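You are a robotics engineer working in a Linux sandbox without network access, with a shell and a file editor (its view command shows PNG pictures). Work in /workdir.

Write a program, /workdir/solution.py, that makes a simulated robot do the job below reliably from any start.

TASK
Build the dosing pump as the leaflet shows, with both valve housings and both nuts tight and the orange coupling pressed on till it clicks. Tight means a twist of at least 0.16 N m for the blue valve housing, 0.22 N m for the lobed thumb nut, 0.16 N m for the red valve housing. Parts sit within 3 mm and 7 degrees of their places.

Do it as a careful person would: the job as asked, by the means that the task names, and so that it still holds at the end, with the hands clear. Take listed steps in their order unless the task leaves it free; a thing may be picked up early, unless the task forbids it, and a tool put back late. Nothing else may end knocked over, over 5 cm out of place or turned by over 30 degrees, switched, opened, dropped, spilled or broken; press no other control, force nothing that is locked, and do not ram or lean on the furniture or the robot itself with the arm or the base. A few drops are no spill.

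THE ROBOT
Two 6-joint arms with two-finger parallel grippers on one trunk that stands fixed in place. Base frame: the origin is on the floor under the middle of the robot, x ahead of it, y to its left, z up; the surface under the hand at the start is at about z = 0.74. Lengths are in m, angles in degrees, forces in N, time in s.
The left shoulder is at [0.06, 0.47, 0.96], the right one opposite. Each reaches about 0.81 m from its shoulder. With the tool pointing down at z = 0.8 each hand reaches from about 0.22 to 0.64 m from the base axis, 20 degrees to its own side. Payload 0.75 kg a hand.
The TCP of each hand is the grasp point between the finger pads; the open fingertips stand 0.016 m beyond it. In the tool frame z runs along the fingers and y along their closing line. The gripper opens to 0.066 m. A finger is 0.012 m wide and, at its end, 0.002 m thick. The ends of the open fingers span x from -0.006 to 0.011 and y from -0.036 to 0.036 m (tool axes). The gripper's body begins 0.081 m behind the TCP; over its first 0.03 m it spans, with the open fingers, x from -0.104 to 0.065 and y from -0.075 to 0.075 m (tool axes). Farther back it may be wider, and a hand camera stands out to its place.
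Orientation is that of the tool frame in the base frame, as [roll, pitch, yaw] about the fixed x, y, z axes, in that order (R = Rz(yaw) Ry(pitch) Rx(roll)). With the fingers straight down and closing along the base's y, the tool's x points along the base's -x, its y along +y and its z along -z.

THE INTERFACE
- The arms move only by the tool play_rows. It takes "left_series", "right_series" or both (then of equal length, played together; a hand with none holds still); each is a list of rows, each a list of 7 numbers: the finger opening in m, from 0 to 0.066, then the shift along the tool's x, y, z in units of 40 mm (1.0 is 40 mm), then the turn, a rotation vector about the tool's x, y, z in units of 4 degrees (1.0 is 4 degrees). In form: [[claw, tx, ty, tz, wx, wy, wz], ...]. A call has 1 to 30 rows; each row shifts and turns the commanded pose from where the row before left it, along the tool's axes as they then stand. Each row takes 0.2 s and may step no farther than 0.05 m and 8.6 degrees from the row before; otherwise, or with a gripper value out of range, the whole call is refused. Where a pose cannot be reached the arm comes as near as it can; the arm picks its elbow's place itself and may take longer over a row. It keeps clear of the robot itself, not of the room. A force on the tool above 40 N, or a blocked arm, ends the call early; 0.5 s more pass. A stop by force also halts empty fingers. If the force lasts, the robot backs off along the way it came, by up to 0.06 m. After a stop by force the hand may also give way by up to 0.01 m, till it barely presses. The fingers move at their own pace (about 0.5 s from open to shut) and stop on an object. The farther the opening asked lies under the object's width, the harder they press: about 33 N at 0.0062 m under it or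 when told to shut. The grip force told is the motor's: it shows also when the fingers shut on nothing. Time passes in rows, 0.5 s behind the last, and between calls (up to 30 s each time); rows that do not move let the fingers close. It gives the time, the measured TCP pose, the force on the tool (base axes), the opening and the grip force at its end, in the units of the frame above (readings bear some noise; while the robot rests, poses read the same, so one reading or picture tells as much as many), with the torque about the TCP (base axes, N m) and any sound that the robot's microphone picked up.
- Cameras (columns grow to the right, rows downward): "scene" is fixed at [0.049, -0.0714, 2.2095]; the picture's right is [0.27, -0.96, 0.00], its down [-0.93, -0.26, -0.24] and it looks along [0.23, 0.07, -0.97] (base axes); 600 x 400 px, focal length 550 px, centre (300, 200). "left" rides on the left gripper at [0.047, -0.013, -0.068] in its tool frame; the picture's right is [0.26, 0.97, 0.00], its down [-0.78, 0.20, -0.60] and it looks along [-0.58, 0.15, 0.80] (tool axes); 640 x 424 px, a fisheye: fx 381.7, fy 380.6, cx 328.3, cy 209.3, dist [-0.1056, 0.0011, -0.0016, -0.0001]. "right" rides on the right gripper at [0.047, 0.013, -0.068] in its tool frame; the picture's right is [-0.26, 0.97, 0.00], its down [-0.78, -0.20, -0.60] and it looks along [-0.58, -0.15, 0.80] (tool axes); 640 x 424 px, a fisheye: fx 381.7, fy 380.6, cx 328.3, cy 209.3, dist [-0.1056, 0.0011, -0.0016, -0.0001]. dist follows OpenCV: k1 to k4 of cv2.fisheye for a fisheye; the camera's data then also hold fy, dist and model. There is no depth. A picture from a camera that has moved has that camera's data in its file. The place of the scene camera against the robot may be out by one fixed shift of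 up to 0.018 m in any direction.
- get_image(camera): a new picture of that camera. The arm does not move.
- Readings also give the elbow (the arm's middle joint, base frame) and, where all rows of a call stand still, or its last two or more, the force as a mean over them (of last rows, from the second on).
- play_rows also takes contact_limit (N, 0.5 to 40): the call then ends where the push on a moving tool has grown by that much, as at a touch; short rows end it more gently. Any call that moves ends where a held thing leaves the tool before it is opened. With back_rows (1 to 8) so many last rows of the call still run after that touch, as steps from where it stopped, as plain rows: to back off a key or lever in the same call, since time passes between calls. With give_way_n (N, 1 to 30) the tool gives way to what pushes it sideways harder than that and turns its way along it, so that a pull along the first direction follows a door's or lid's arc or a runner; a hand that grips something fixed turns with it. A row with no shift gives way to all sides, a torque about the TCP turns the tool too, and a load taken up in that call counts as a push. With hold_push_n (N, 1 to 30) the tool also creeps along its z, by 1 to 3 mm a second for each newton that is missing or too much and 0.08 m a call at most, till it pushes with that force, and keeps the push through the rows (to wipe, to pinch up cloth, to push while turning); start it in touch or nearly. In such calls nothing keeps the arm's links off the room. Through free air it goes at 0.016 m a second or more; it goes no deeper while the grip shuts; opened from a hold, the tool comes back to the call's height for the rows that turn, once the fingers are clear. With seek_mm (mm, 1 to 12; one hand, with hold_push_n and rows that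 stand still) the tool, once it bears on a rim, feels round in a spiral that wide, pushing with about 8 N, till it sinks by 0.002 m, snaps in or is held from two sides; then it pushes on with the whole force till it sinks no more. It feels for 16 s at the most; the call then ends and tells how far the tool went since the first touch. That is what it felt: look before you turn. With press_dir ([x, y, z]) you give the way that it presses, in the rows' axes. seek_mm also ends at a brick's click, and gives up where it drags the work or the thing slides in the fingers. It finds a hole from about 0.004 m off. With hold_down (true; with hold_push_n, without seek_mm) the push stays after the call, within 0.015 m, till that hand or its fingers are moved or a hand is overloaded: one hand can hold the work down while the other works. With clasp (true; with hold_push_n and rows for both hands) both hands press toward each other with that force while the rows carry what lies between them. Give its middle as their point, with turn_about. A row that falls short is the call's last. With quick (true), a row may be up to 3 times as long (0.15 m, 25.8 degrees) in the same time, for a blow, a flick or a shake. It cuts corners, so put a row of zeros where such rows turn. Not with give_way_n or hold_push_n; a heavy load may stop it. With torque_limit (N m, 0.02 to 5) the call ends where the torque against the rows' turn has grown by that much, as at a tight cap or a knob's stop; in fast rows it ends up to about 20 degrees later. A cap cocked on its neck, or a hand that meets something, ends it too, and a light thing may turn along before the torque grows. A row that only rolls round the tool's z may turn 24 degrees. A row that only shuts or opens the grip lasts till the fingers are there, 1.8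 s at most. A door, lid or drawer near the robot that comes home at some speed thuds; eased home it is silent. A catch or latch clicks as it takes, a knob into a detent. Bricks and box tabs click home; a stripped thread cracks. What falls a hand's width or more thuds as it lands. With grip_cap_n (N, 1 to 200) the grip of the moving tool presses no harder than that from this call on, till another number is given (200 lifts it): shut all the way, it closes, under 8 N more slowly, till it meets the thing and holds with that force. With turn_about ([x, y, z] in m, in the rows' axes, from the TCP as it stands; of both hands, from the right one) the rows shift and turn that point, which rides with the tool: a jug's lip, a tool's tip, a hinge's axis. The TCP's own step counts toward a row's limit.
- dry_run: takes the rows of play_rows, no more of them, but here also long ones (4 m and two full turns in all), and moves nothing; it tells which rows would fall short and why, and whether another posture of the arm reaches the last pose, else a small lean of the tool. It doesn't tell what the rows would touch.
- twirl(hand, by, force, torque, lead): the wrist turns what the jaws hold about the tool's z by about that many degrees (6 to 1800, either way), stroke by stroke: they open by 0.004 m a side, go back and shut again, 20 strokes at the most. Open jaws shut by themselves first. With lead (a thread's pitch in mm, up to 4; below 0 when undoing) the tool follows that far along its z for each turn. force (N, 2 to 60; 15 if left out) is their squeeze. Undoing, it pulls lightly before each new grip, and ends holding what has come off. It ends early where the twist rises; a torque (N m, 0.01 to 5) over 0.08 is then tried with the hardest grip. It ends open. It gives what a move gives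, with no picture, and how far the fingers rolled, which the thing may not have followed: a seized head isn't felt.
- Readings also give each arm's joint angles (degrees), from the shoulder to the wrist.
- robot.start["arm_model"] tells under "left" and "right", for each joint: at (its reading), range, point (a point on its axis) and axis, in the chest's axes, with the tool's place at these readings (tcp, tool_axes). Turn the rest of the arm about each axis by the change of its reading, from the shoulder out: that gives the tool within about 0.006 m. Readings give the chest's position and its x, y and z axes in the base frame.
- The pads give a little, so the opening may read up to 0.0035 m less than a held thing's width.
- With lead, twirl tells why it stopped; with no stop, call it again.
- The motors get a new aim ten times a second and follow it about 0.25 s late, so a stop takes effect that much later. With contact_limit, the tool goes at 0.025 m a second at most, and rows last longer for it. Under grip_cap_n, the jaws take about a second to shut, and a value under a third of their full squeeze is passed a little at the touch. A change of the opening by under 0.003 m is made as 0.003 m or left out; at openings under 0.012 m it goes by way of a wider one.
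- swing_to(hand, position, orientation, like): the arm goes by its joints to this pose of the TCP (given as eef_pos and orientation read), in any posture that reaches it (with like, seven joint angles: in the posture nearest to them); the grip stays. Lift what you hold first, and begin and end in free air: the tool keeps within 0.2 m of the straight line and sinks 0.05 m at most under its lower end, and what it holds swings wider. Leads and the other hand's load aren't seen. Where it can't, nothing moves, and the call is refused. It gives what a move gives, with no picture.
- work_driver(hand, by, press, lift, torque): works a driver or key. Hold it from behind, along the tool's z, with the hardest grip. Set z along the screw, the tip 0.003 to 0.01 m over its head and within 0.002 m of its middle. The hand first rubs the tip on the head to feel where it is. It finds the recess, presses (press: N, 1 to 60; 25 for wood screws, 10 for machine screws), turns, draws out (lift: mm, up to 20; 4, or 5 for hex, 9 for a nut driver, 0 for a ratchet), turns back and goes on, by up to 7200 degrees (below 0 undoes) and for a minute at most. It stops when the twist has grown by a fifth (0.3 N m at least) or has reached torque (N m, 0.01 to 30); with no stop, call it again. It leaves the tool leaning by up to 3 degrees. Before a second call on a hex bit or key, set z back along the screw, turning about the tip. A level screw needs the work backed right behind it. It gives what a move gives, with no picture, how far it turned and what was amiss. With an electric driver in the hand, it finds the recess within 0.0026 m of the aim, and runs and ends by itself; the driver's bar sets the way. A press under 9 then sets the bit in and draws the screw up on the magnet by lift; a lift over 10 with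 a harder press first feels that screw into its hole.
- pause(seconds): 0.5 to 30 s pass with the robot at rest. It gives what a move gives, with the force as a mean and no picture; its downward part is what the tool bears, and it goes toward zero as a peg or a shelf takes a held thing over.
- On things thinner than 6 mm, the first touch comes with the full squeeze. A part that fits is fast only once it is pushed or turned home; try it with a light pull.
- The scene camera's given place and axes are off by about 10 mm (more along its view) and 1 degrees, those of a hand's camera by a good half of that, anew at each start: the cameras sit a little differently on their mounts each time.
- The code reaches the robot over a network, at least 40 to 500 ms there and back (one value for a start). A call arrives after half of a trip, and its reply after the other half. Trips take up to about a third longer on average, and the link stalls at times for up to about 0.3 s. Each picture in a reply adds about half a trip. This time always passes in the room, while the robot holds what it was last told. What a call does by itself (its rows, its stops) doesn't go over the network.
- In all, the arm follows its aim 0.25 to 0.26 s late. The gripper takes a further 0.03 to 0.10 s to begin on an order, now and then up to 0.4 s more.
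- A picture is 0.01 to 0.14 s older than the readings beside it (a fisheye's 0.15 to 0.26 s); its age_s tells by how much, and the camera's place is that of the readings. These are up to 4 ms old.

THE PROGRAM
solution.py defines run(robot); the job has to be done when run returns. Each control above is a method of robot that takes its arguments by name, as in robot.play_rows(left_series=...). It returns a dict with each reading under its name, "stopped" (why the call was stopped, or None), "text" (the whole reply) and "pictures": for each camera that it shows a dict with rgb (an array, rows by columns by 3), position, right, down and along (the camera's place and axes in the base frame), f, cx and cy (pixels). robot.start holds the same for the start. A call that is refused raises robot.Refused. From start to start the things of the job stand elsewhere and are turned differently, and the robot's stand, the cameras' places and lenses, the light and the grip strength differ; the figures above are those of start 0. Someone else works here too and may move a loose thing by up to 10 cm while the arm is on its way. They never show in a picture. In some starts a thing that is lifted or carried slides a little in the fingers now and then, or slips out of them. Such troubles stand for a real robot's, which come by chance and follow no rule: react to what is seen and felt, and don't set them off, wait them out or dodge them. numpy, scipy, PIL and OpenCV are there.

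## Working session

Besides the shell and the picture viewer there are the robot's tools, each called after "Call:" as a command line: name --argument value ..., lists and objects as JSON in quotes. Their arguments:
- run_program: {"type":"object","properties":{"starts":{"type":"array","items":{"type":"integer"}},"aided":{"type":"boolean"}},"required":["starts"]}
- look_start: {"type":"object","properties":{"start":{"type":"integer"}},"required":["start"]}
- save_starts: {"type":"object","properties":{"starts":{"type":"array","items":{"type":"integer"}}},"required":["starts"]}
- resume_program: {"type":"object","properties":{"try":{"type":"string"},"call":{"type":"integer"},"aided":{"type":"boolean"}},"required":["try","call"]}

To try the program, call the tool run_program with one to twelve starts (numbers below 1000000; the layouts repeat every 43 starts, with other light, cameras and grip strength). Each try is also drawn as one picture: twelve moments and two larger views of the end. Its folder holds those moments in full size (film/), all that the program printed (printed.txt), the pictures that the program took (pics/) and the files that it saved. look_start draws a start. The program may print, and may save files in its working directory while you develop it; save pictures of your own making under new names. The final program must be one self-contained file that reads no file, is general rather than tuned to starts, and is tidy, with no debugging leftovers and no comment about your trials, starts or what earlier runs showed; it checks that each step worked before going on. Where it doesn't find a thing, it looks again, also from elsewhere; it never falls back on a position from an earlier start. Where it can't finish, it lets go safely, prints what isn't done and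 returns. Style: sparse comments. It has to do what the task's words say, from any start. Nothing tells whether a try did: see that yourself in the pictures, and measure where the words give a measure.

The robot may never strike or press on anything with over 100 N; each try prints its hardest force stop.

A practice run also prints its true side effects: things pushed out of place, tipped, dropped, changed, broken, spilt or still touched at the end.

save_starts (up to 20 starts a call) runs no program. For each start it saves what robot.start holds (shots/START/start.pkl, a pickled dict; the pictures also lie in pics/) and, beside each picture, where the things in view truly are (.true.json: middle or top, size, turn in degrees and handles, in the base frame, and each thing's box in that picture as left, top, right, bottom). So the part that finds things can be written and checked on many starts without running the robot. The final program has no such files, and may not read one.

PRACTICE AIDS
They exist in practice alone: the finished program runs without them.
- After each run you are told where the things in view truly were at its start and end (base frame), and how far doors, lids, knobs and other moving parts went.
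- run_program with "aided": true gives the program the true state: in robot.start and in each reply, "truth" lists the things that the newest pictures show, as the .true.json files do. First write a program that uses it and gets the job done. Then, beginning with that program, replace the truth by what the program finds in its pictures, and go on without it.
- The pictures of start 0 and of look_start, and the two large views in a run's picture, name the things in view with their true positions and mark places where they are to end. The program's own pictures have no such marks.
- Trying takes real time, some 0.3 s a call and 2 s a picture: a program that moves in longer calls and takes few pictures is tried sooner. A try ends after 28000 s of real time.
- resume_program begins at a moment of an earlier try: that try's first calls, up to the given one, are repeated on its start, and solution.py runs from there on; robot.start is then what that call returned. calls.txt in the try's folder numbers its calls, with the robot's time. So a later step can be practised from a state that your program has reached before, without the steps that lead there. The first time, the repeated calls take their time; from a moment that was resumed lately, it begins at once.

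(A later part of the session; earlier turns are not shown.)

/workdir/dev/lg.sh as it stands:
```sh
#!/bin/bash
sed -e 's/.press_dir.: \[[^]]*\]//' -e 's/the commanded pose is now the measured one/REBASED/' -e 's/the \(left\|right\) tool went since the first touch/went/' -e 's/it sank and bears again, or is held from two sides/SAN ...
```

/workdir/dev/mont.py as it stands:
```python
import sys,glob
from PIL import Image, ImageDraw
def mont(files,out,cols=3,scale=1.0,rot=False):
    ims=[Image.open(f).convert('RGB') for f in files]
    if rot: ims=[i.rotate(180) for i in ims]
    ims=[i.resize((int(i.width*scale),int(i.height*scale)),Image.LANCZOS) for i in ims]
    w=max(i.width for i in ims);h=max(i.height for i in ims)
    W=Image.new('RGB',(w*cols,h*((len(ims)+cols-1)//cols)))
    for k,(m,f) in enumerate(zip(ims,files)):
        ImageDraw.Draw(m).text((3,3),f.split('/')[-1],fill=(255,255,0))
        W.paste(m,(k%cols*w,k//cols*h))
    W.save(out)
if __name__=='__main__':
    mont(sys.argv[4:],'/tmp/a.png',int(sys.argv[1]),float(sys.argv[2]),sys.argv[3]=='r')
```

```bash
cd /workdir; head -5 runs/030_start0/calls.txt | cut -c1-200; grep -n "" runs/030_start0/calls.txt | sed -n '793,800p' | cut -c1-200; dev/lg.sh 030_start0 220 | sed -n '95,215p'
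```

```text
1 3.5 s play_rows
2 7.1 s play_rows
3 9.2 s play_rows
4 9.5 s get_image
5 12.5 s play_rows
793:793 1200.3 s get_image
794:794 1202.1 s play_rows
795:795 1203.1 s play_rows
796:796 1203.7 s dry_run
797:797 1208.6 s play_rows
798:798 1208.9 s get_image
799:799 1210.7 s play_rows
800:800 1211.7 s play_rows
 971   shut 32.8 22.9 support 0.31 [-0.6  0.5] [ 1.2 -1.  11.6]
 974   hold 32.8 support 0.33 -> 0.33 [0.1 0.7 0.4] [ 0.  -0.1  0. ]
 977   hold 32.8 support 0.32 -> 0.32 [0.1 0.2 0.2] [ 0. -0. -0.]
 977   base support 0.65 n 383 [ 0.4 -0.6  0. ] yaw -1.3
 981   approach True 5 off [0.3 0.  5.6] tilt [ 0.4 -0.3  0.2] F [-0.4  0.3  2.3] t 1467.1
 982   press off [ 1.3 -0.2 -0.6] tilt [ 0.5 -0.4  0. ] F [ 2.7  1.3 13.2] t 1468.7
 983   hold 32.8 support 0.34 -> 0.34 [ 0.2 -0.   0.4] [-0.  0. -0.]
 984   stroke 145 [2.3 1.9 4.8] [ 0.2  -0.2   0.08] 32.8
 987   strokes right 0.0 165.10316152783548 239.99999999999997
 991   base support 0.69 n 258 [-1.2  0.9 -0.1] yaw -0.8
 991   gauge nut support 0.53 [ 0.5 -1.4  1.5] z 147.8
 995   approach 5 [ 0.3  0.6 -0.1 -0.1  0.1  0.1]
 998   stroke 240 [-3.3 -5.7  7.5] [-0.02  0.11  0.06] 32.5
1001   base support 0.65 n 301 [-0.2  0.2  0. ] yaw -0.8
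1001   gauge nut support 0.32 [ 0.4 -1.6 -2.4] z 145.5
1002   approach 2 [ 0.3 -0.9 13.9  0.1 -0.4 -0.1]
1005   stroke 240 [-3.3 -6.1  5.3] [-0.1   0.18  0.06] 31.3
1009   base support 0.56 n 267 [ 0.2 -0.2  0. ] yaw -0.8
1009   gauge nut support 0.33 [-0.3 -0.4 -3.4] z 144.4
1011   approach 3 [-0.3  0.4 13.1  0.3  0.  -0.3]
1014   stroke 240 [ 3.9 -0.8 10.1] [-0.14  0.25  0.02] 31.5
1018   base support 0.69 n 307 [-0.1  0.1  0. ] yaw -0.8
1018   gauge nut support 0.35 [-0.2 -0.6 -3.6] z 144.2
1020   approach 3 [ 1.1 -0.5 16.1  0.2 -0.1 -0.6]
1023   stroke 240 [-1.9 -2.4  7. ] [ 0.07 -0.07  0.04] 31.1
1027   base support 0.80 n 313 [ 0.2  0.6 -0.1] yaw -0.8
1027   gauge nut support 0.14 [ 0.  -0.2 -2.5] z 145.3
1029   approach 3 [ 0.7  0.6 18.  -1.1  1.  -0.2]
1032   stroke 240 [ 3.4  2.7 -0.6] [-0.16  0.11  0.09] 30.9
1036   base support 0.72 n 321 [-0.3  0.1  0.1] yaw -0.7
1036   gauge nut support 0.15 [ 0.1 -0.7 -2.8] z 145.1
1037   approach 2 [ 1.2  0.7 19.3 -1.2  1.3 -0.4]
1040   stroke 240 [-0.3 -1.6 -2.2] [-0.11  0.    0.09] 30.9
1044   base support 0.76 n 319 [ 0.1 -0.1 -0. ] yaw -0.8
1044   gauge nut support 0.13 [ 0.4 -0.  -2. ] z 145.9
1050   approach 7 [-0.5  0.1 20.1 -2.1  1.8  0.1]
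1053   stroke 240 [ 1.  -0.4  0.8] [-0.2   0.26  0.08] 30.9
1057   base support 0.71 n 320 [ 0.  -0.6  0.1] yaw -0.8
1057   gauge nut support 0.15 [ 0.1 -0.2 -1.9] z 146.0
1063   approach 7 [ 0.2  0.7 15.7 -2.5  2.1 -0. ]
1066   stroke 240 [ 5.7  5.2 -0.5] [-0.22  0.18  0.07] 32.5
1070   base support 0.92 n 318 [ 0.   0.6 -0.1] yaw -1.0
1070   gauge nut support 0.13 [ 0.1  0.2 -1.4] z 146.4
1076   approach 7 [-0.9  0.  12.5 -2.9  3.1 -0.1]
1079   stroke 240 [ 5.1  2.4 -0.6] [-0.25  0.27  0.05] 32.8
1083   base support 0.74 n 316 [ 0.1 -0.   0.1] yaw -0.8
1083   gauge nut support 0.20 [-0.2  0.1 -2.2] z 145.6
1089   approach 7 [ 0.3  1.4 13.2 -2.9  3.   0. ]
1092   stroke 240 [ 2.3 -0.8 -1.2] [-0.04 -0.05  0.07] 32.8
1096   base support 0.82 n 321 [-0.2 -0.3 -0.1] yaw -0.8
1096   gauge nut support 0.21 [-0.1  0.  -2.9] z 145.0
1102   approach 7 [-1.3 -0.4 11.  -3.3  3.4  0.2]
1105   stroke 240 [ 5.6  2.3 -1. ] [-0.24  0.15  0.06] 33.0
1109   base support 0.80 n 315 [0.3 0.  0. ] yaw -0.8
1109   gauge nut support 0.09 [ 0.1  0.3 -0.4] z 147.4
1115   approach 7 [-0.4 -0.   7.9 -3.5  3.5 -0. ]
1118   stroke 240 [ 4.8  3.7 -0.6] [-0.15  0.11  0.08] 32.8
1122   base support 0.85 n 313 [-0.1  0.4 -0. ] yaw -0.9
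1122   gauge nut support 0.20 [ 0.1  0.  -3.9] z 144.0
1128   approach 7 [-0.4  0.4  5.7 -3.5  3.6  0. ]
1130     >> {'torque_limit': 0.25} stop24: the torque grew by the amount asked; REBASED
1130   stroke 171 [1.3 2.2 2.7] [ 0.1   0.14 -0.17] 32.8
1132   tighten 173.8 [1.  1.9 5.4] [-0.27  0.21  0.2 ] 32.5
1133   tighten 176.6 [-1.7 -1.7 -0.3] [-0.13 -0.09  0.28] 32.5
1134   tighten 179.6 [4.6 3.9 3.6] [0.07 0.07 0.29] 32.5
1135   tighten 182.5 [3.4 3.9 4. ] [0.1  0.06 0.24] 32.5
1136   tighten 185.4 [2.5 2.2 1.6] [ 0.23 -0.05  0.26] 32.5
1137   tighten 188.5 [5.4 6.  8.7] [-0.19  0.26  0.27] 32.5
1138   tighten 191.6 [6.5 6.  4. ] [-0.36  0.17  0.24] 32.5
1139   tighten 194.7 [7.6 7.  4.7] [-0.36  0.2   0.21] 32.5
1140   tighten 197.2 [6.5 6.2 3.5] [-0.2   0.17  0.38] 32.3
1141   tighten 199.1 [6.1 5.6 3.4] [-0.16  0.13  0.44] 32.5
1142   tighten 201.1 [ 4.   4.1 -0.3] [ 0.14 -0.01  0.54] 32.5
1143   tight after 3265
1146   base support 0.66 n 104 [ 1.4 -2.3  0.1] yaw -1.9
1146   gauge nut support 0.21 [ 0.2  0.3 -2.4] z 145.4
1146 MOVE nut right cost 4.8 [326.32  15.  ] at [ 434. -415.  752.] to [429.  -7. 886.]
1149   look nut support 0.57 patch 0.88 [ 0.8 -0. ]
1155   approach 7 [ 0.1 -0.8  0.4 -0.1  0.2 -0.3]
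1157   shut 32.8 23.0 support 0.27 [1.2 1.2] [-0.2  0.2 11.7]
1160   hold 32.8 support 0.32 -> 0.32 [-0.2  0.6 -0.2] [ 0.  -0.4 -0. ]
1163   hold 32.8 support 0.36 -> 0.36 [-0.   0.4 -0.2] [ 0.  -0.1 -0. ]
1163   base support 0.55 n 92 [ 1.5 -0.1  0.1] yaw -0.4
1166   approach True 4 off [0.1 0.2 4.2] tilt [-0.5  0.5 -0. ] F [3.2 4.2 4.7] t 1834.1
1167   press off [0.1 0.2 4. ] tilt [-0.5  0.5 -0.1] F [3.1 4.5 7.7] t 1835.7
1168     >> {'hold_push_n': 4, , 'seek_mm': 3} went: [0.0074, -0.0097, -0.0019]
1168   seek off [ 7.5 -9.4  1.8] tilt [-0.4  0.6  0.2] F [ 2.3  1.5 10. ] t 1848.4
1172   hold 32.8 support 0.39 -> 0.39 [-0.   0.1 -0.2] [-0. -0. -0.]
1172   base support 0.63 n 71 [-1.1  0.9 -0.1] yaw -1.2
1179   approach False 8 off [1.6 1.7 3.9] tilt [-0.2  0.5 -0.2] F [ 8.7  5.2 14.7] t 1859.9
1180   press off [-7.3  0.9  4.4] tilt [-1.3  1.6  0.1] F [-6.2 -8.3  1.1] t 1861.5
1181     >> {'hold_push_n': 4, , 'seek_mm': 3} went: [0.002, -0.0074, -0.0016]
1181   seek off [-5.  -4.3  3. ] tilt [-0.8  1.8  0.9] F [-0.3  1.3 11.2] t 1868.3
1185   hold 32.8 support 0.25 -> 0.41 [ 1.1  0.  -2.5] [ 0.   3.8 -0. ]
1185   base support 0.74 n 151 [-0.1  0.7 -0.1] yaw -0.6
1192   approach False 8 off [1.4 1.3 5.7] tilt [-3.1  2.3 -0.2] F [ 2.1  2.3 12.6] t 1880.3
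1193   press off [-0.6 -1.5  5.9] tilt [-3.8  2.9 -0.3] F [-2.6 -3.5  4.4] t 1882.0
1194     >> {'hold_push_n': 4, , 'seek_mm': 3} went: [0.0023, -0.0077, -0.0011]
1194   seek off [ 1.1 -9.8  5.2] tilt [-4.8  3.5 -0.2] F [ 0.8 -0.6  2.8] t 1893.6
1196   hold 32.8 support 0.33 -> 0.33 [0.1 0.  0.2] [ 0.  -0.1 -0. ]
1196   base support 0.55 n 163 [-4.9 -1.1  0. ] yaw -3.8
1204   approach False 9 off [-0.1  0.7  5.7] tilt [-3.3  2.6 -0.4] F [1.6 3.9 9.3] t 1904.9
1205   press off [-0.3  1.   5.8] tilt [-3.1  2.5 -0.2] F [1.  0.5 3. ] t 1906.6
1206     >> {'hold_push_n': 4, , 'seek_mm': 3} went: [0.008, -0.0128, -0.0019]
1206   seek off [  7.4 -11.5   3.6] tilt [-2.9  2.6  0.3] F [2.  2.9 9. ] t 1919.2
1208 TROUBLE the nut does not go in
```

View /workdir/runs/030_start0/film.png

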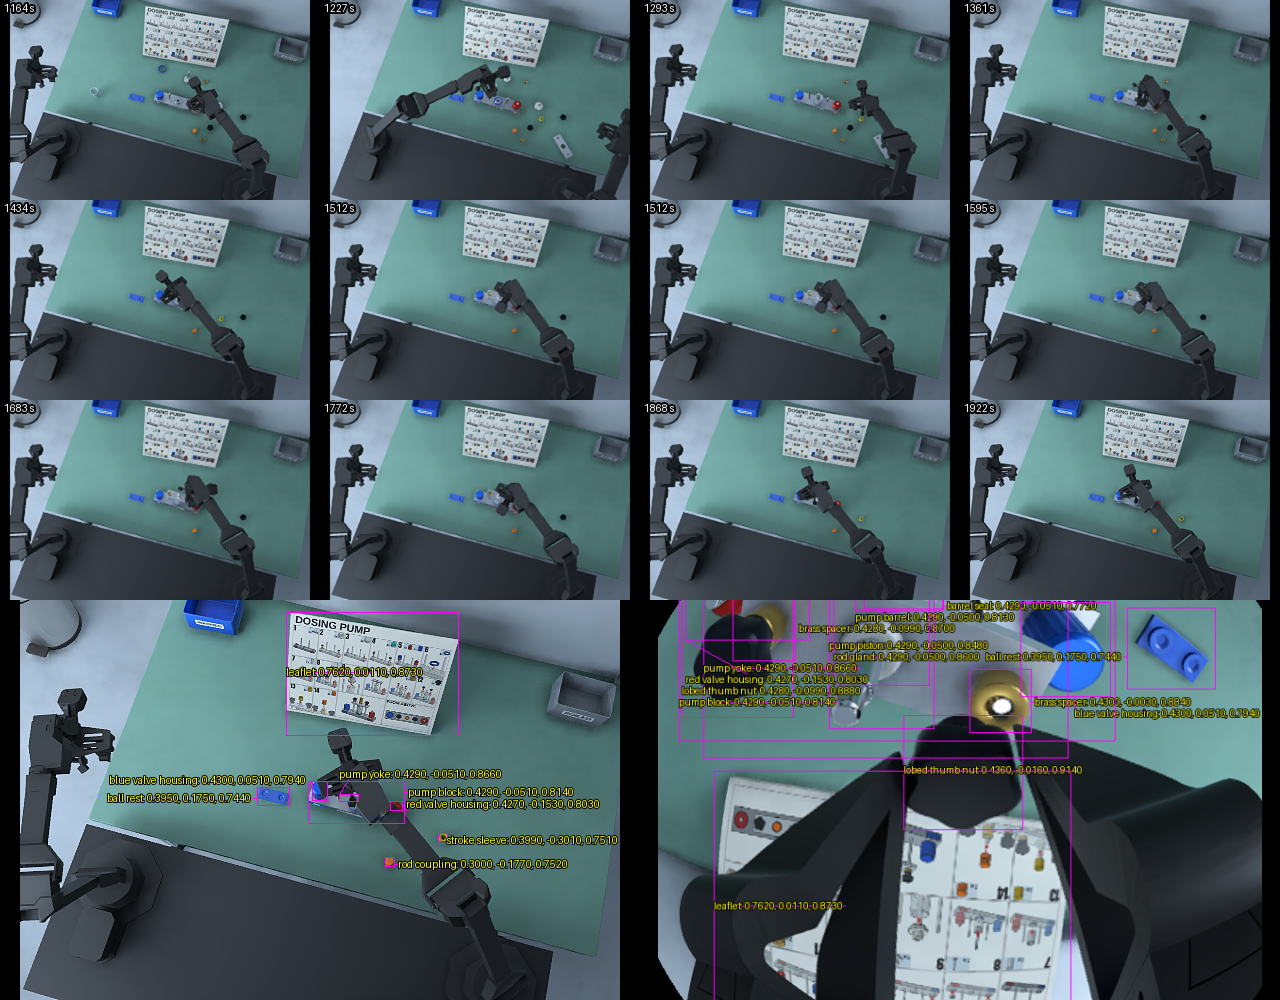

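```bash
cd /workdir; for d in runs/00[5-9]* runs/02[1-9]* runs/030*; do f=$(ls -tr $d | head -1); echo "$d first $(stat -c %y $d/$f | cut -c12-19) last $(stat -c %y $d/calls.txt | cut -c12-19) calls $(tail -1 $d/calls.txt | cut -c1-30) pics $(ls $d/pics 2>/dev/null| grep -c png)"; done; ls runs/030_start0/pics | tail -8; nproc; df -h /workdir | tail -1
```

```text
runs/005_start0 first 00:00:00 last 00:00:00 calls 423 564.4 s play_rows pics 111
runs/005_start43 first 00:00:00 last 00:00:00 calls 423 542.7 s play_rows pics 111
runs/006_start0 first 00:00:00 last 00:00:00 calls 23 31.3 s get_image pics 9
runs/007_start0 first 00:00:00 last 00:00:00 calls 135 198.5 s play_rows pics 21
runs/007_start1 first 00:00:00 last 00:00:00 calls 124 162.8 s play_rows pics 21
runs/007_start10 first 00:00:00 last 00:00:00 calls 121 150.8 s play_rows pics 21
runs/007_start11 first 00:00:00 last 00:00:00 calls 127 160.2 s play_rows pics 21
runs/007_start2 first 00:00:00 last 00:00:00 calls 121 154.2 s play_rows pics 21
runs/007_start3 first 00:00:00 last 00:00:00 calls 140 197.9 s play_rows pics 21
runs/007_start4 first 00:00:00 last 00:00:00 calls 126 158.2 s play_rows pics 21
runs/007_start5 first 00:00:00 last 00:00:00 calls 129 167.2 s play_rows pics 21
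runs/007_start6 first 00:00:00 last 00:00:00 calls 122 174.4 s play_rows pics 21
runs/007_start7 first 00:00:00 last 00:00:00 calls 124 152.7 s play_rows pics 21
runs/007_start8 first 00:00:00 last 00:00:00 calls 132 160.9 s play_rows pics 21
runs/007_start9 first 00:00:00 last 00:00:00 calls 139 175.5 s play_rows pics 21
runs/008_start0 first 00:00:00 last 00:00:00 calls 450 484.9 s play_rows pics 3
runs/008_start1 first 00:00:00 last 00:00:00 calls 450 410.8 s play_rows pics 3
runs/009_start0 first 00:00:00 last 00:00:00 calls 85 110.7 s play_rows pics 3
runs/021_start0 first 00:00:00 last 00:00:00 calls 269 442.9 s play_rows pics 54
runs/022_start0 first 00:00:00 last 00:00:00 calls 981 1462.4 s get_image pics 127
runs/023_start0 first 00:00:00 last 00:00:00 calls 793 1198.7 s play_rows pics 1
runs/024_start0 first 00:00:00 last 00:00:00 calls 787 1192.9 s get_image pics 5
runs/025_start0 first 00:00:00 last 00:00:00 calls 1972 3805.8 s play_rows pics 148
runs/026_start0 first 00:00:00 last 00:00:00 calls 176 188.0 s play_rows pics 3
runs/026_start44 first 00:00:00 last 00:00:00 calls 176 160.9 s play_rows pics 3
runs/027_start44 first 00:00:00 last 00:00:00 calls 149 175.9 s play_rows pics 3
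runs/028_start0 first 00:00:00 last 00:00:00 calls 808 1215.4 s get_image pics 11
runs/029_start0 first 00:00:00 last 00:00:00 calls 796 1203.5 s get_image pics 10
runs/030_start0 first 00:00:00 last 00:00:00 calls 1207 1921.8 s play_rows pics 62
983_right.json
983_right.png
985_right.json
985_right.png
988_right.json
988_right.png
996_right.json
996_right.png
2
/dev/vda        252G  2.5G   79G   4% /
```

```bash
cd /workdir; dev/lg.sh 030_start0 200 | sed -n '1,94p' | grep -v TRUTH
```

```text
 796 MOVE barrel left cost 6.9 [84. 22.  0.] at [356. 391. 777.] to [426. -53. 775.]
 799   look barrel support 0.62 patch 0.24 [-0.9 -0. ]
 804   approach 6 [-0.  -0.6 -0.  -0.1  0.2  0.3]
 806   shut 42.0 16.1 support 0.62 [-1.7  0.7] [ 4.3  0.2 10.1]
 808   hold 42.0 support 0.55 -> 0.55 [ 0.3 -0.1 -0.2] [ 0.1  0.2 -0. ]
 812   hold 42.0 support 0.66 -> 0.66 [ 0.5  0.4 -0.6] [-0.1  0.3  0. ]
 812   base support 0.62 n 540 [ 1.  -0.4 -0.7] yaw -1.6
 815   approach True 4 off [-0.5  0.7  9.6] tilt [ 0.3  0.2 -0.4] F [-3.   2.6  1.3] t 1232.9
 816   press off [ 0.8 -0.6  1.5] tilt [ 0.   0.2 -0.3] F [-0.9  1.4  7.1] t 1234.7
 817   hold 42.0 support 0.67 -> 0.67 [ 1.2 -0.1 -0.8] [ 0.1  1.1 -0. ]
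 821   base support 0.60 n 470 [ 0.5 -0.1 -0.1] yaw -1.9
 821   gauge barrel support 0.75 [-0.3  0.2  2.4] z 36.9
 821 CHECKPOINT barrel t 1239.7
 821 MOVE piston right cost 3.8 [36. 22.  0.] at [569. -74. 806.] to [428. -53. 782.]
 826   look piston support 0.83 patch 0.09 [0.1 0.3]
 832   approach 7 [ 0.5  0.2  2.   0.1 -0.4 -0.1]
 834   shut 11.1 33.5 support 0.70 [0.8 0.5] [1.5 0.2 9.4]
 837   hold 11.1 support 0.77 -> 0.77 [-1.4  0.2  0.3] [-0.1 -0.8  0. ]
 840   hold 11.1 support 0.70 -> 0.70 [-0.2 -0.1 -0.1] [ 0.  -0.1 -0. ]
 840   base support 0.75 n 110 [-0.4 -0.5 -0. ] yaw -0.7
 844   approach True 5 off [ 0.5 -0.8 68.5] tilt [ 0.4 -0.3 -0. ] F [0.6 1.  1. ] t 1271.3
 845   press off [ 0.6 -0.1 26.5] tilt [ 0.4 -0.3  0.2] F [1.4 1.  1.4] t 1274.9
 846   press off [ 1.6  1.5 -0.4] tilt [ 0.6 -0.6  0.4] F [ 1.2 -0.5  6.3] t 1277.8
 847   hold 11.1 support 0.60 -> 0.60 [ 0.5 -0.1 -0.4] [ 0.   0.3 -0. ]
 851   base support 0.74 n 256 [-0.7 -0.3  0.1] yaw -1.5
 851   gauge piston support 0.70 [-0.3  0.4  2.1] z 44.1
 851 CHECKPOINT piston t 1283.7
 851 MOVE gland right cost 5.6 [24.  8.  0.] at [ 463. -277.  757.] to [427. -54. 842.]
 854   look gland support 0.67 patch 0.94 [0.1 0.4]
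 859   approach 6 [ 0.1  0.9  1.  -0.   0.   0. ]
 861   shut 22.5 21.9 support 0.62 [0.4 0.1] [ 3.9  0.3 11.7]
 864   hold 22.5 support 0.61 -> 0.61 [ 0.1  0.  -0.3] [ 0.   0.2 -0. ]
 867   hold 22.5 support 0.63 -> 0.63 [ 0.  -0.  -0.1] [ 0.  0. -0.]
 867   base support 0.97 n 232 [ 0.5 -2.9 -0.2] yaw -1.1
 869   approach True 3 off [-0.7  0.2 73.9] tilt [-0.6  0.5 -0.1] F [-5.7 -3.8 -1.8] t 1305.5
 870   press off [ 0.5  2.1 39.1] tilt [-0.2  0.1  0. ] F [1.4 1.6 2.2] t 1309.1
 871   press off [1.3 2.8 0.3] tilt [-0.1  0.   0. ] F [ 1.5  0.3 10.7] t 1312.7
 872   hold 22.5 support 0.56 -> 0.56 [-0.1 -0.2 -0.1] [ 0. -0. -0.]
 876   base support 0.92 n 408 [0.3 3.4 0.1] yaw -1.1
 876   gauge gland support 0.72 [-0.1  0.5  2.6] z 104.1
 876 CHECKPOINT gland t 1318.1
 876 MOVE yoke right cost 6.5 [44.03 -8.  ] at [ 283. -445.  745.] to [427. -54. 857.]
 879   look yoke support 0.91 patch 0.80 [0.7 0.7]
 885   approach 7 [-1.2 -0.4  0.1  0.   0.1 -0.3]
 887   shut 41.4 33.2 support 0.70 [-0.1  0.3] [ 4.3  0.1 19. ]
 889   hold 41.4 support 0.76 -> 0.76 [ 0.3  0.2 -0.5] [ 0.  -0.1  0.1]
 892   hold 41.4 support 0.81 -> 0.81 [ 0.3 -0.  -0.1] [ 0.  -0.1  0.1]
 892   base support 0.00 n 0 [ 0.  0. -0.] yaw -1.1
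 895   approach True 4 off [-0.4 -0.5 57.2] tilt [-0.8  0.6  0.4] F [-0.6 -0.4  0.2] t 1344.5
 900   approach True 6 off [ 0.2 -0.1 33.5] tilt [-0.   0.2  0.1] F [1.5 1.7 0.9] t 1349.8
 901   press off [ 0.5  0.1 15.7] tilt [ 0.1 -0.   0.1] F [-2.2 -3.3  1.2] t 1353.2
 902   press off [1.1 0.1 1.5] tilt [ 0.1 -0.1  0.1] F [2.1 0.7 7.2] t 1355.5
 903   hold 41.4 support 0.83 -> 0.83 [ 0.2  0.2 -0.5] [0.  0.3 0.1]
 907   base support 0.86 n 164 [-0.1 -1.   0.1] yaw -1.3
 907   gauge yoke support 0.88 [0.4 0.  1.8] z 118.8
 907 CHECKPOINT yoke t 1360.6
 907 MOVE spacer right cost 5.5 [36.  0.  0.] at [ 264. -234.  746.] to [ 426. -103.  867.]
 910   look spacer support 0.79 patch 0.88 [0.4 0.6]
 916   approach 7 [ 0.3 -0.6 -0.6 -0.1 -0.1  0. ]
 918   shut 18.9 19.8 support 0.52 [0.6 0.4] [ 4.4  0.1 18.6]
 920   hold 18.9 support 0.56 -> 0.72 [ 0.1  0.2 -0.8] [ 0. -3.  0.]
 923   hold 18.9 support 0.68 -> 0.68 [ 0.1  0.  -0.2] [ 0.   0.2 -0. ]
 923   base support 0.95 n 371 [-0.   1.2 -0.2] yaw -1.1
 926   approach True 4 off [ 0.1 -0.7 23.3] tilt [-0.4  0.3  0. ] F [3.2 2.3 1.6] t 1386.8
 927   press off [ 0.5 -1.1 15.3] tilt [-0.4  0.  -0. ] F [ 0.2 -0.6  3.8] t 1389.4
 928   press off [ 0.2 -1.3 10.6] tilt [-0.5  0.1  0. ] F [ 0.4 -1.5  3. ] t 1391.6
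 929   press off [ 0.2 -1.1  8.3] tilt [-0.5  0.1  0. ] F [ 0.6 -2.2  3.3] t 1393.4
 930     >> {'hold_push_n': 4, , 'seek_mm': 3} went: [0.0004, 0.0004, -0.0028] | stop3: SANK; REBASED
 930   seek off [ 0.6 -1.  -1.2] tilt [-0.6  0.2 -0.2] F [4.5 3.3 8.1] t 1405.3
 931   hold 18.9 support 0.68 -> 0.68 [0.2 0.1 0.2] [ 0.   0.1 -0. ]
 935   base support 0.75 n 310 [-0.1 -0.6  0.1] yaw -1.1
 935   gauge spacer support 0.81 [-0.3  0.4  2.6] z 129.6
 935 MOVE spacer right cost 5.8 [24. 15.  0.] at [ 583. -178.  746.] to [428.  -6. 867.]
 938   look spacer support 0.76 patch 0.92 [0.1 0.3]
 942   approach 5 [-0.8  1.   0.3  0.2  0.1 -0.1]
 944   shut 18.9 19.7 support 0.72 [0.7 0.2] [ 5.7  0.2 18.7]
 947   hold 18.9 support 0.60 -> 0.60 [-0.   0.2 -0.2] [ 0.  -0.1 -0. ]
 950   hold 18.9 support 0.68 -> 0.68 [ 0.1 -0.  -0.1] [ 0.   0.1 -0. ]
 950   base support 0.64 n 192 [-0.5 -0.2  0. ] yaw -1.7
 953   approach True 4 off [ 0.   0.1 24.3] tilt [0.1 0.1 0.1] F [-0.1 -0.1  1.4] t 1431.5
 954   press off [ 1.1 -0.5  7.1] tilt [ 0.   0.  -0.2] F [-0.2 -1.4  1.8] t 1434.3
 955   press off [ 1.2 -0.6  1. ] tilt [ 0.1 -0.  -0.1] F [-0.3  0.8  4.1] t 1435.9
 956   hold 18.9 support 0.67 -> 0.67 [ 0.1 -0.1  0.1] [-0.   0.2  0. ]
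 960   base support 0.58 n 205 [0.3 0.4 0.1] yaw -1.8
 960   gauge spacer support 0.79 [-0.3 -0.6  1.3] z 128.3
 960 CHECKPOINT spacer t 1441.4
 960 MOVE nut right cost 3.4 [385.88   0.  ] at [ 333. -256.  752.] to [ 425. -102.  886.]
 963   look nut support 0.63 patch 0.86 [0.6 0.8]
 969   approach 7 [-0.9 -0.2  0.3 -0.2  0.5 -0.1]
```

```bash
cd /workdir; python3 dev/mont.py 3 0.66 n runs/030_start0/o_0812* runs/030_start0/o_0840* runs/030_start0/o_0867* runs/030_start0/o_0892* runs/030_start0/o_0923* runs/030_start0/o_0977*
```

```text
(no output)
```

View /tmp/a.png

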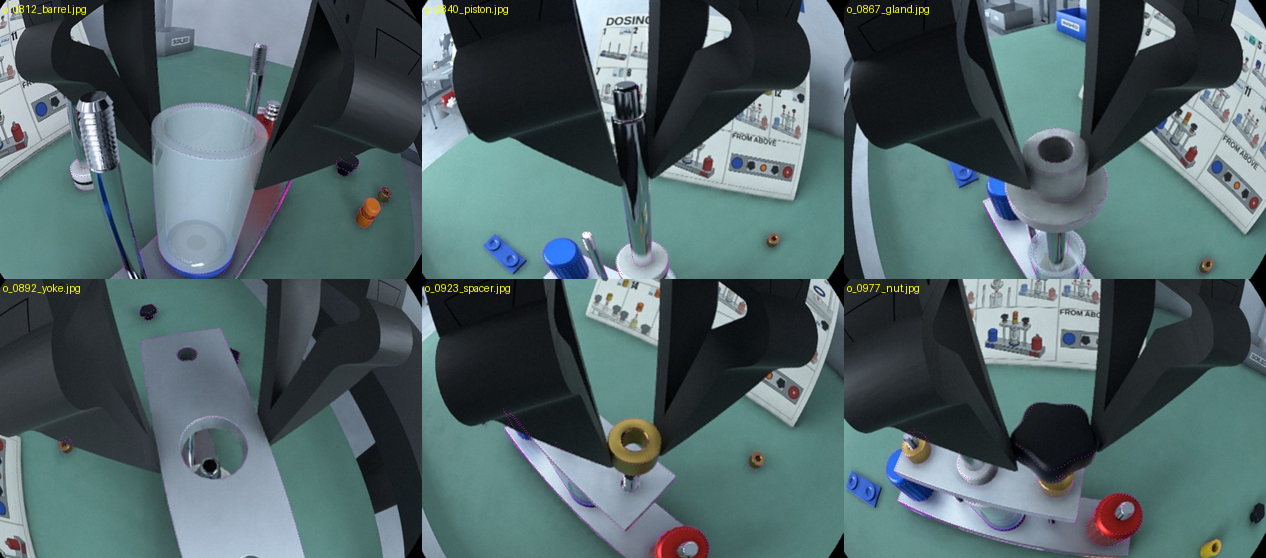

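```bash
cd /workdir; ls runs/030_start0/pics | grep png | tr '\n' ' '; cat > /tmp/z.py <<'E'
import cv2,numpy as np
fs=['962','970','973','976','1148','1156']
ims=[]
for f in fs:
    im=cv2.imread(f'/workdir/runs/030_start0/pics/{f}_right.png')[::-1,::-1]
    c=im[140:380,200:440].astype(float); c=np.clip(255*(c/255)**0.55,0,255).astype(np.uint8)
    ims.append(cv2.resize(c,None,fx=1.75,fy=1.75,interpolation=cv2.INTER_CUBIC))
cv2.imwrite('/tmp/a.png',np.vstack([np.hstack(ims[:3]),np.hstack(ims[3:])]))
E
python3 /tmp/z.py
```

```text
1000_right.png 1003_right.png 1009_right.png 1012_right.png 1015_right.png 1022_right.png 1026_right.png 1029_right.png 1037_right.png 1040_right.png 1043_right.png 1049_right.png 1057_right.png 1068_right.png 1076_right.png 1085_right.png 1094_right.png 1104_right.png 1112_right.png 1125_right.png 1138_right.png 1152_right.png 1165_right.png 1178_right.png 1191_right.png 1216_right.png 1219_right.png 1227_right.png 1230_right.png 1233_right.png 1242_right.png 1256_right.png 1267_right.png 861_left.png 868_left.png 870_left.png 875_left.png 880_left.png 884_left.png 889_right.png 897_right.png 900_right.png 903_right.png 910_right.png 914_right.png 917_right.png 925_right.png 928_right.png 931_right.png 936_right.png 940_right.png 943_right.png 951_right.png 953_right.png 956_right.png 967_right.png 972_right.png 975_right.png 983_right.png 985_right.png 988_right.png 996_right.png [ WARN:0@0.007] global loadsave.cpp:275 findDecoder imread_('/workdir/runs/030_start0/pics/962_right.png'): can't open/read file: check file path/integrity
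Traceback (most recent call last):
  File "/tmp/z.py", line 5, in <module>
    im=cv2.imread(f'/workdir/runs/030_start0/pics/{f}_right.png')[::-1,::-1]
       ~~~~~~~~~~~~~~~~~~~~~~~~~~~~~~~~~~~~~~~~~~~~~~~~~~~~~~~~~~^^^^^^^^^^^
TypeError: 'NoneType' object is not subscriptable
```

View /tmp/a.png

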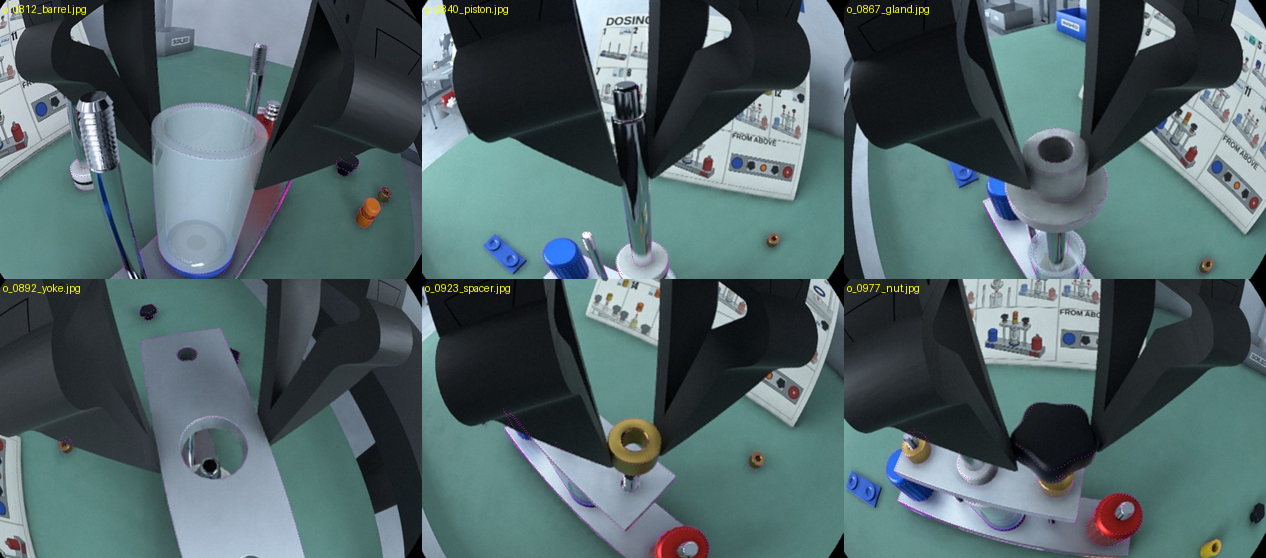

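```bash
cd /workdir; sed -i "s/fs=.*/fs=['1000','1009','1015','1216','1227','1026']/" /tmp/z.py; python3 /tmp/z.py; ls runs/030_start0/pics | grep -v png | head -4
```

```text
1000_right.json
1003_right.json
1009_right.json
1012_right.json
```

View /tmp/a.png

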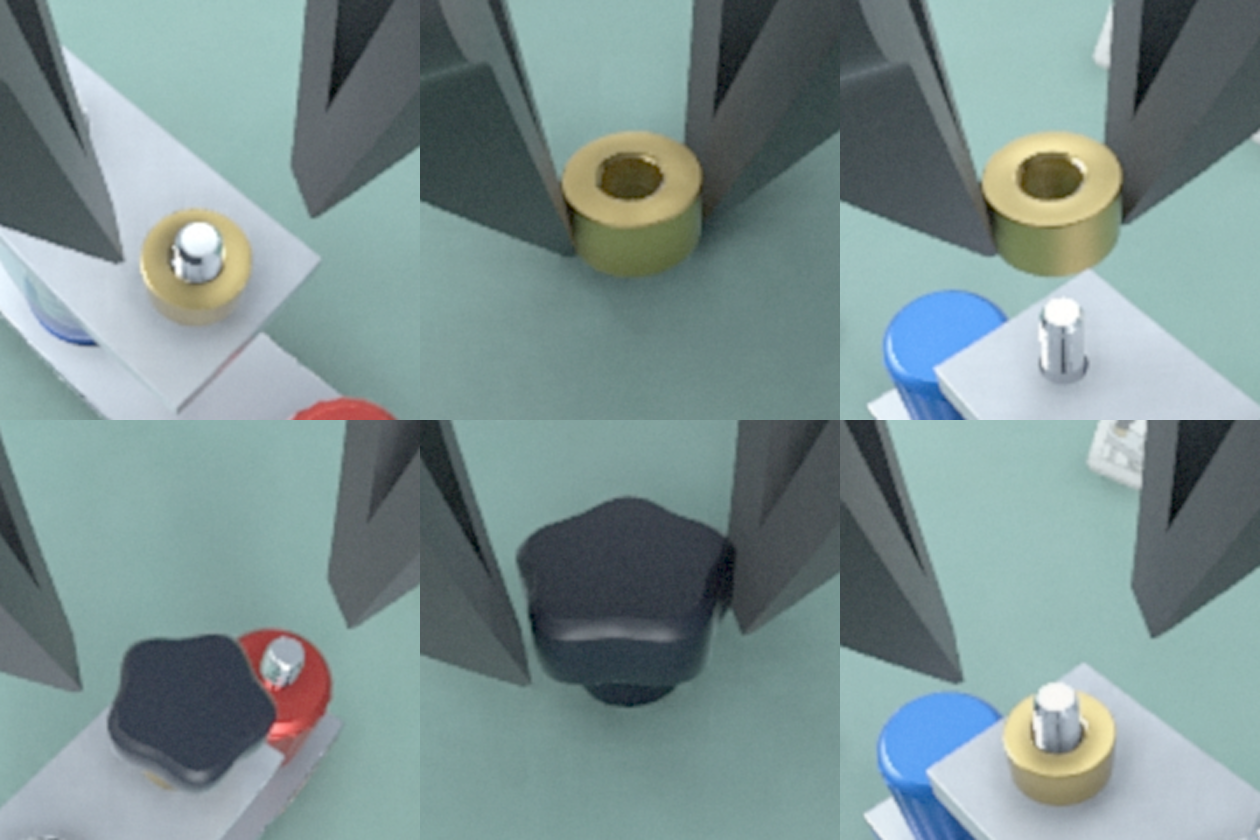

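```bash
cd /workdir; grep -h "  look\|  shut\|gauge\|set down" runs/021_start0/log.txt runs/022_start0/log.txt runs/028_start0/log.txt runs/029_start0/log.txt | cut -c1-110 | grep -v "gauge blue\|gauge red" | head -60
```

```text
  43   look seat support 0.56 patch 0.84 [0.2 0.7]
  49   look seat support 0.57 patch 0.80 [0.8 0.1]
  56   shut 23.3 9.9 support 0.51 [0.1 0.2] [ 4.  -0.  10.4]
  80   gauge seat support 0.68 [ 0.3  0.5 -1.3] z 31.9
  85   look seat support 0.60 patch 0.79 [-0.3  0.2]
  91   look seat support 0.58 patch 0.42 [-1.   0.9]
  96   shut 23.5 9.6 support 0.55 [-0.9 -0.7] [5.6 0.5 9.8]
 147   gauge seat support 0.65 [0.1 0.1 0.1] z 33.1
 152   look ball support 0.73 patch 0.54 [1.6 0.2]
 156   look ball support 0.78 patch 0.54 [0.2 0.1]
 167   shut 14.9 7.9 support 0.68 [-0.5  0.4] [ 3.9  0.2 11.1]
 193   gauge ball support 0.96 [ 0.4 -0.5 -1. ] z 47.3
 150   look ball support 0.83 patch 0.51 [1.4 0.1]
 165   look ball support 0.93 patch 0.51 [ 0.3 -0.1]
 170   shut 14.7 9.5 support 0.94 [0.2 0.8] [ 5.3  0.6 12.3]
 200   gauge ball support 0.73 [-0.1  0.3 -1.4] z 49.6
 205   look ball support 0.70 patch 0.50 [1.7 0.8]
 210   look ball support 0.71 patch 0.50 [ 0.6 -0. ]
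 217   shut 14.7 10.1 support 0.82 [0.5 0.3] [ 3.8  0.  10.6]
 238   gauge ball support 0.74 [-0.5  0.5 -1.3] z 49.7
 243   look cage support 0.00 patch 0.00 [0. 0.]
 285   look cage support 0.60 patch 0.91 [-0.8 -0.4]
 291   look cage support 0.48 patch 0.88 [-0.   0.2]
 293   shut 23.1 16.4 support 0.43 [ 0.1 -1.9] [ 5.1 -0.2 10.9]
 311   gauge cage support 0.68 [-0.6 -1.   1.7] z 51.0
 316   look cage support 0.76 patch 0.95 [0.  0.4]
 331   look cage support 0.78 patch 0.95 [-0.   0.1]
 334   shut 23.3 14.1 support 0.75 [ 0.  -0.2] [ 2.5  0.6 11.6]
 365   gauge cage support 0.73 [-0.1  0.8  0.4] z 49.6
 368   look blue support 0.65 patch 0.92 [0.5 0.3]
 374   look blue support 0.54 patch 0.93 [0.3 0.1]
 379   shut 40.9 22.8 support 0.59 [0.1 0.4] [ 0.3  0.7 10.9]
 584   look red support 0.67 patch 0.67 [-1.1  0.9]
 597   look red support 0.51 patch 0.60 [0.1 0.2]
 601   shut 41.4 22.6 support 0.53 [-0.2 -0. ] [5.3 0.6 9.6]
 617   set down support 0.64
 622   look red support 0.53 patch 0.79 [0.2 0.6]
 632   look red support 0.43 patch 0.73 [-0.  -0.4]
 634   shut 41.4 22.5 support 0.42 [-0.4  0.4] [ 1.8 -0.1 11.8]
 770   look seal support 0.50 patch 0.84 [0.2 0.4]
 785   look seal support 0.44 patch 0.81 [ 0.4 -0.3]
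 801   shut 0.0 14.0 support 0.40 [0.2 0.1] [19.3 -2.8 20.8]
 855   look seal support 0.50 patch 0.84 [-0.1  0.3]
 870   look seal support 0.44 patch 0.81 [0.4 0. ]
 886   shut 0.0 19.4 support 0.42 [-0.1 -0.2] [19.5 -3.  20.4]
 939   look seal support 0.52 patch 0.84 [0.1 0.5]
 954   look seal support 0.42 patch 0.81 [-0.   0.2]
 970   shut 0.0 19.8 support 0.44 [ 0.3 -0.6] [20.2 -3.  21.3]
 770   look seal support 0.50 patch 0.84 [0.2 0.8]
 778   shut 38.9 0.9 support 0.36 [ 2.2 -1.9] [ 9.2  0.  19.5]
 770   look seal support 0.47 patch 0.83 [0.  0.5]
 777   shut 4.6 32.9 support 0.52 [ 1.6 -0.8] [10.8 20.8 19.5]
```

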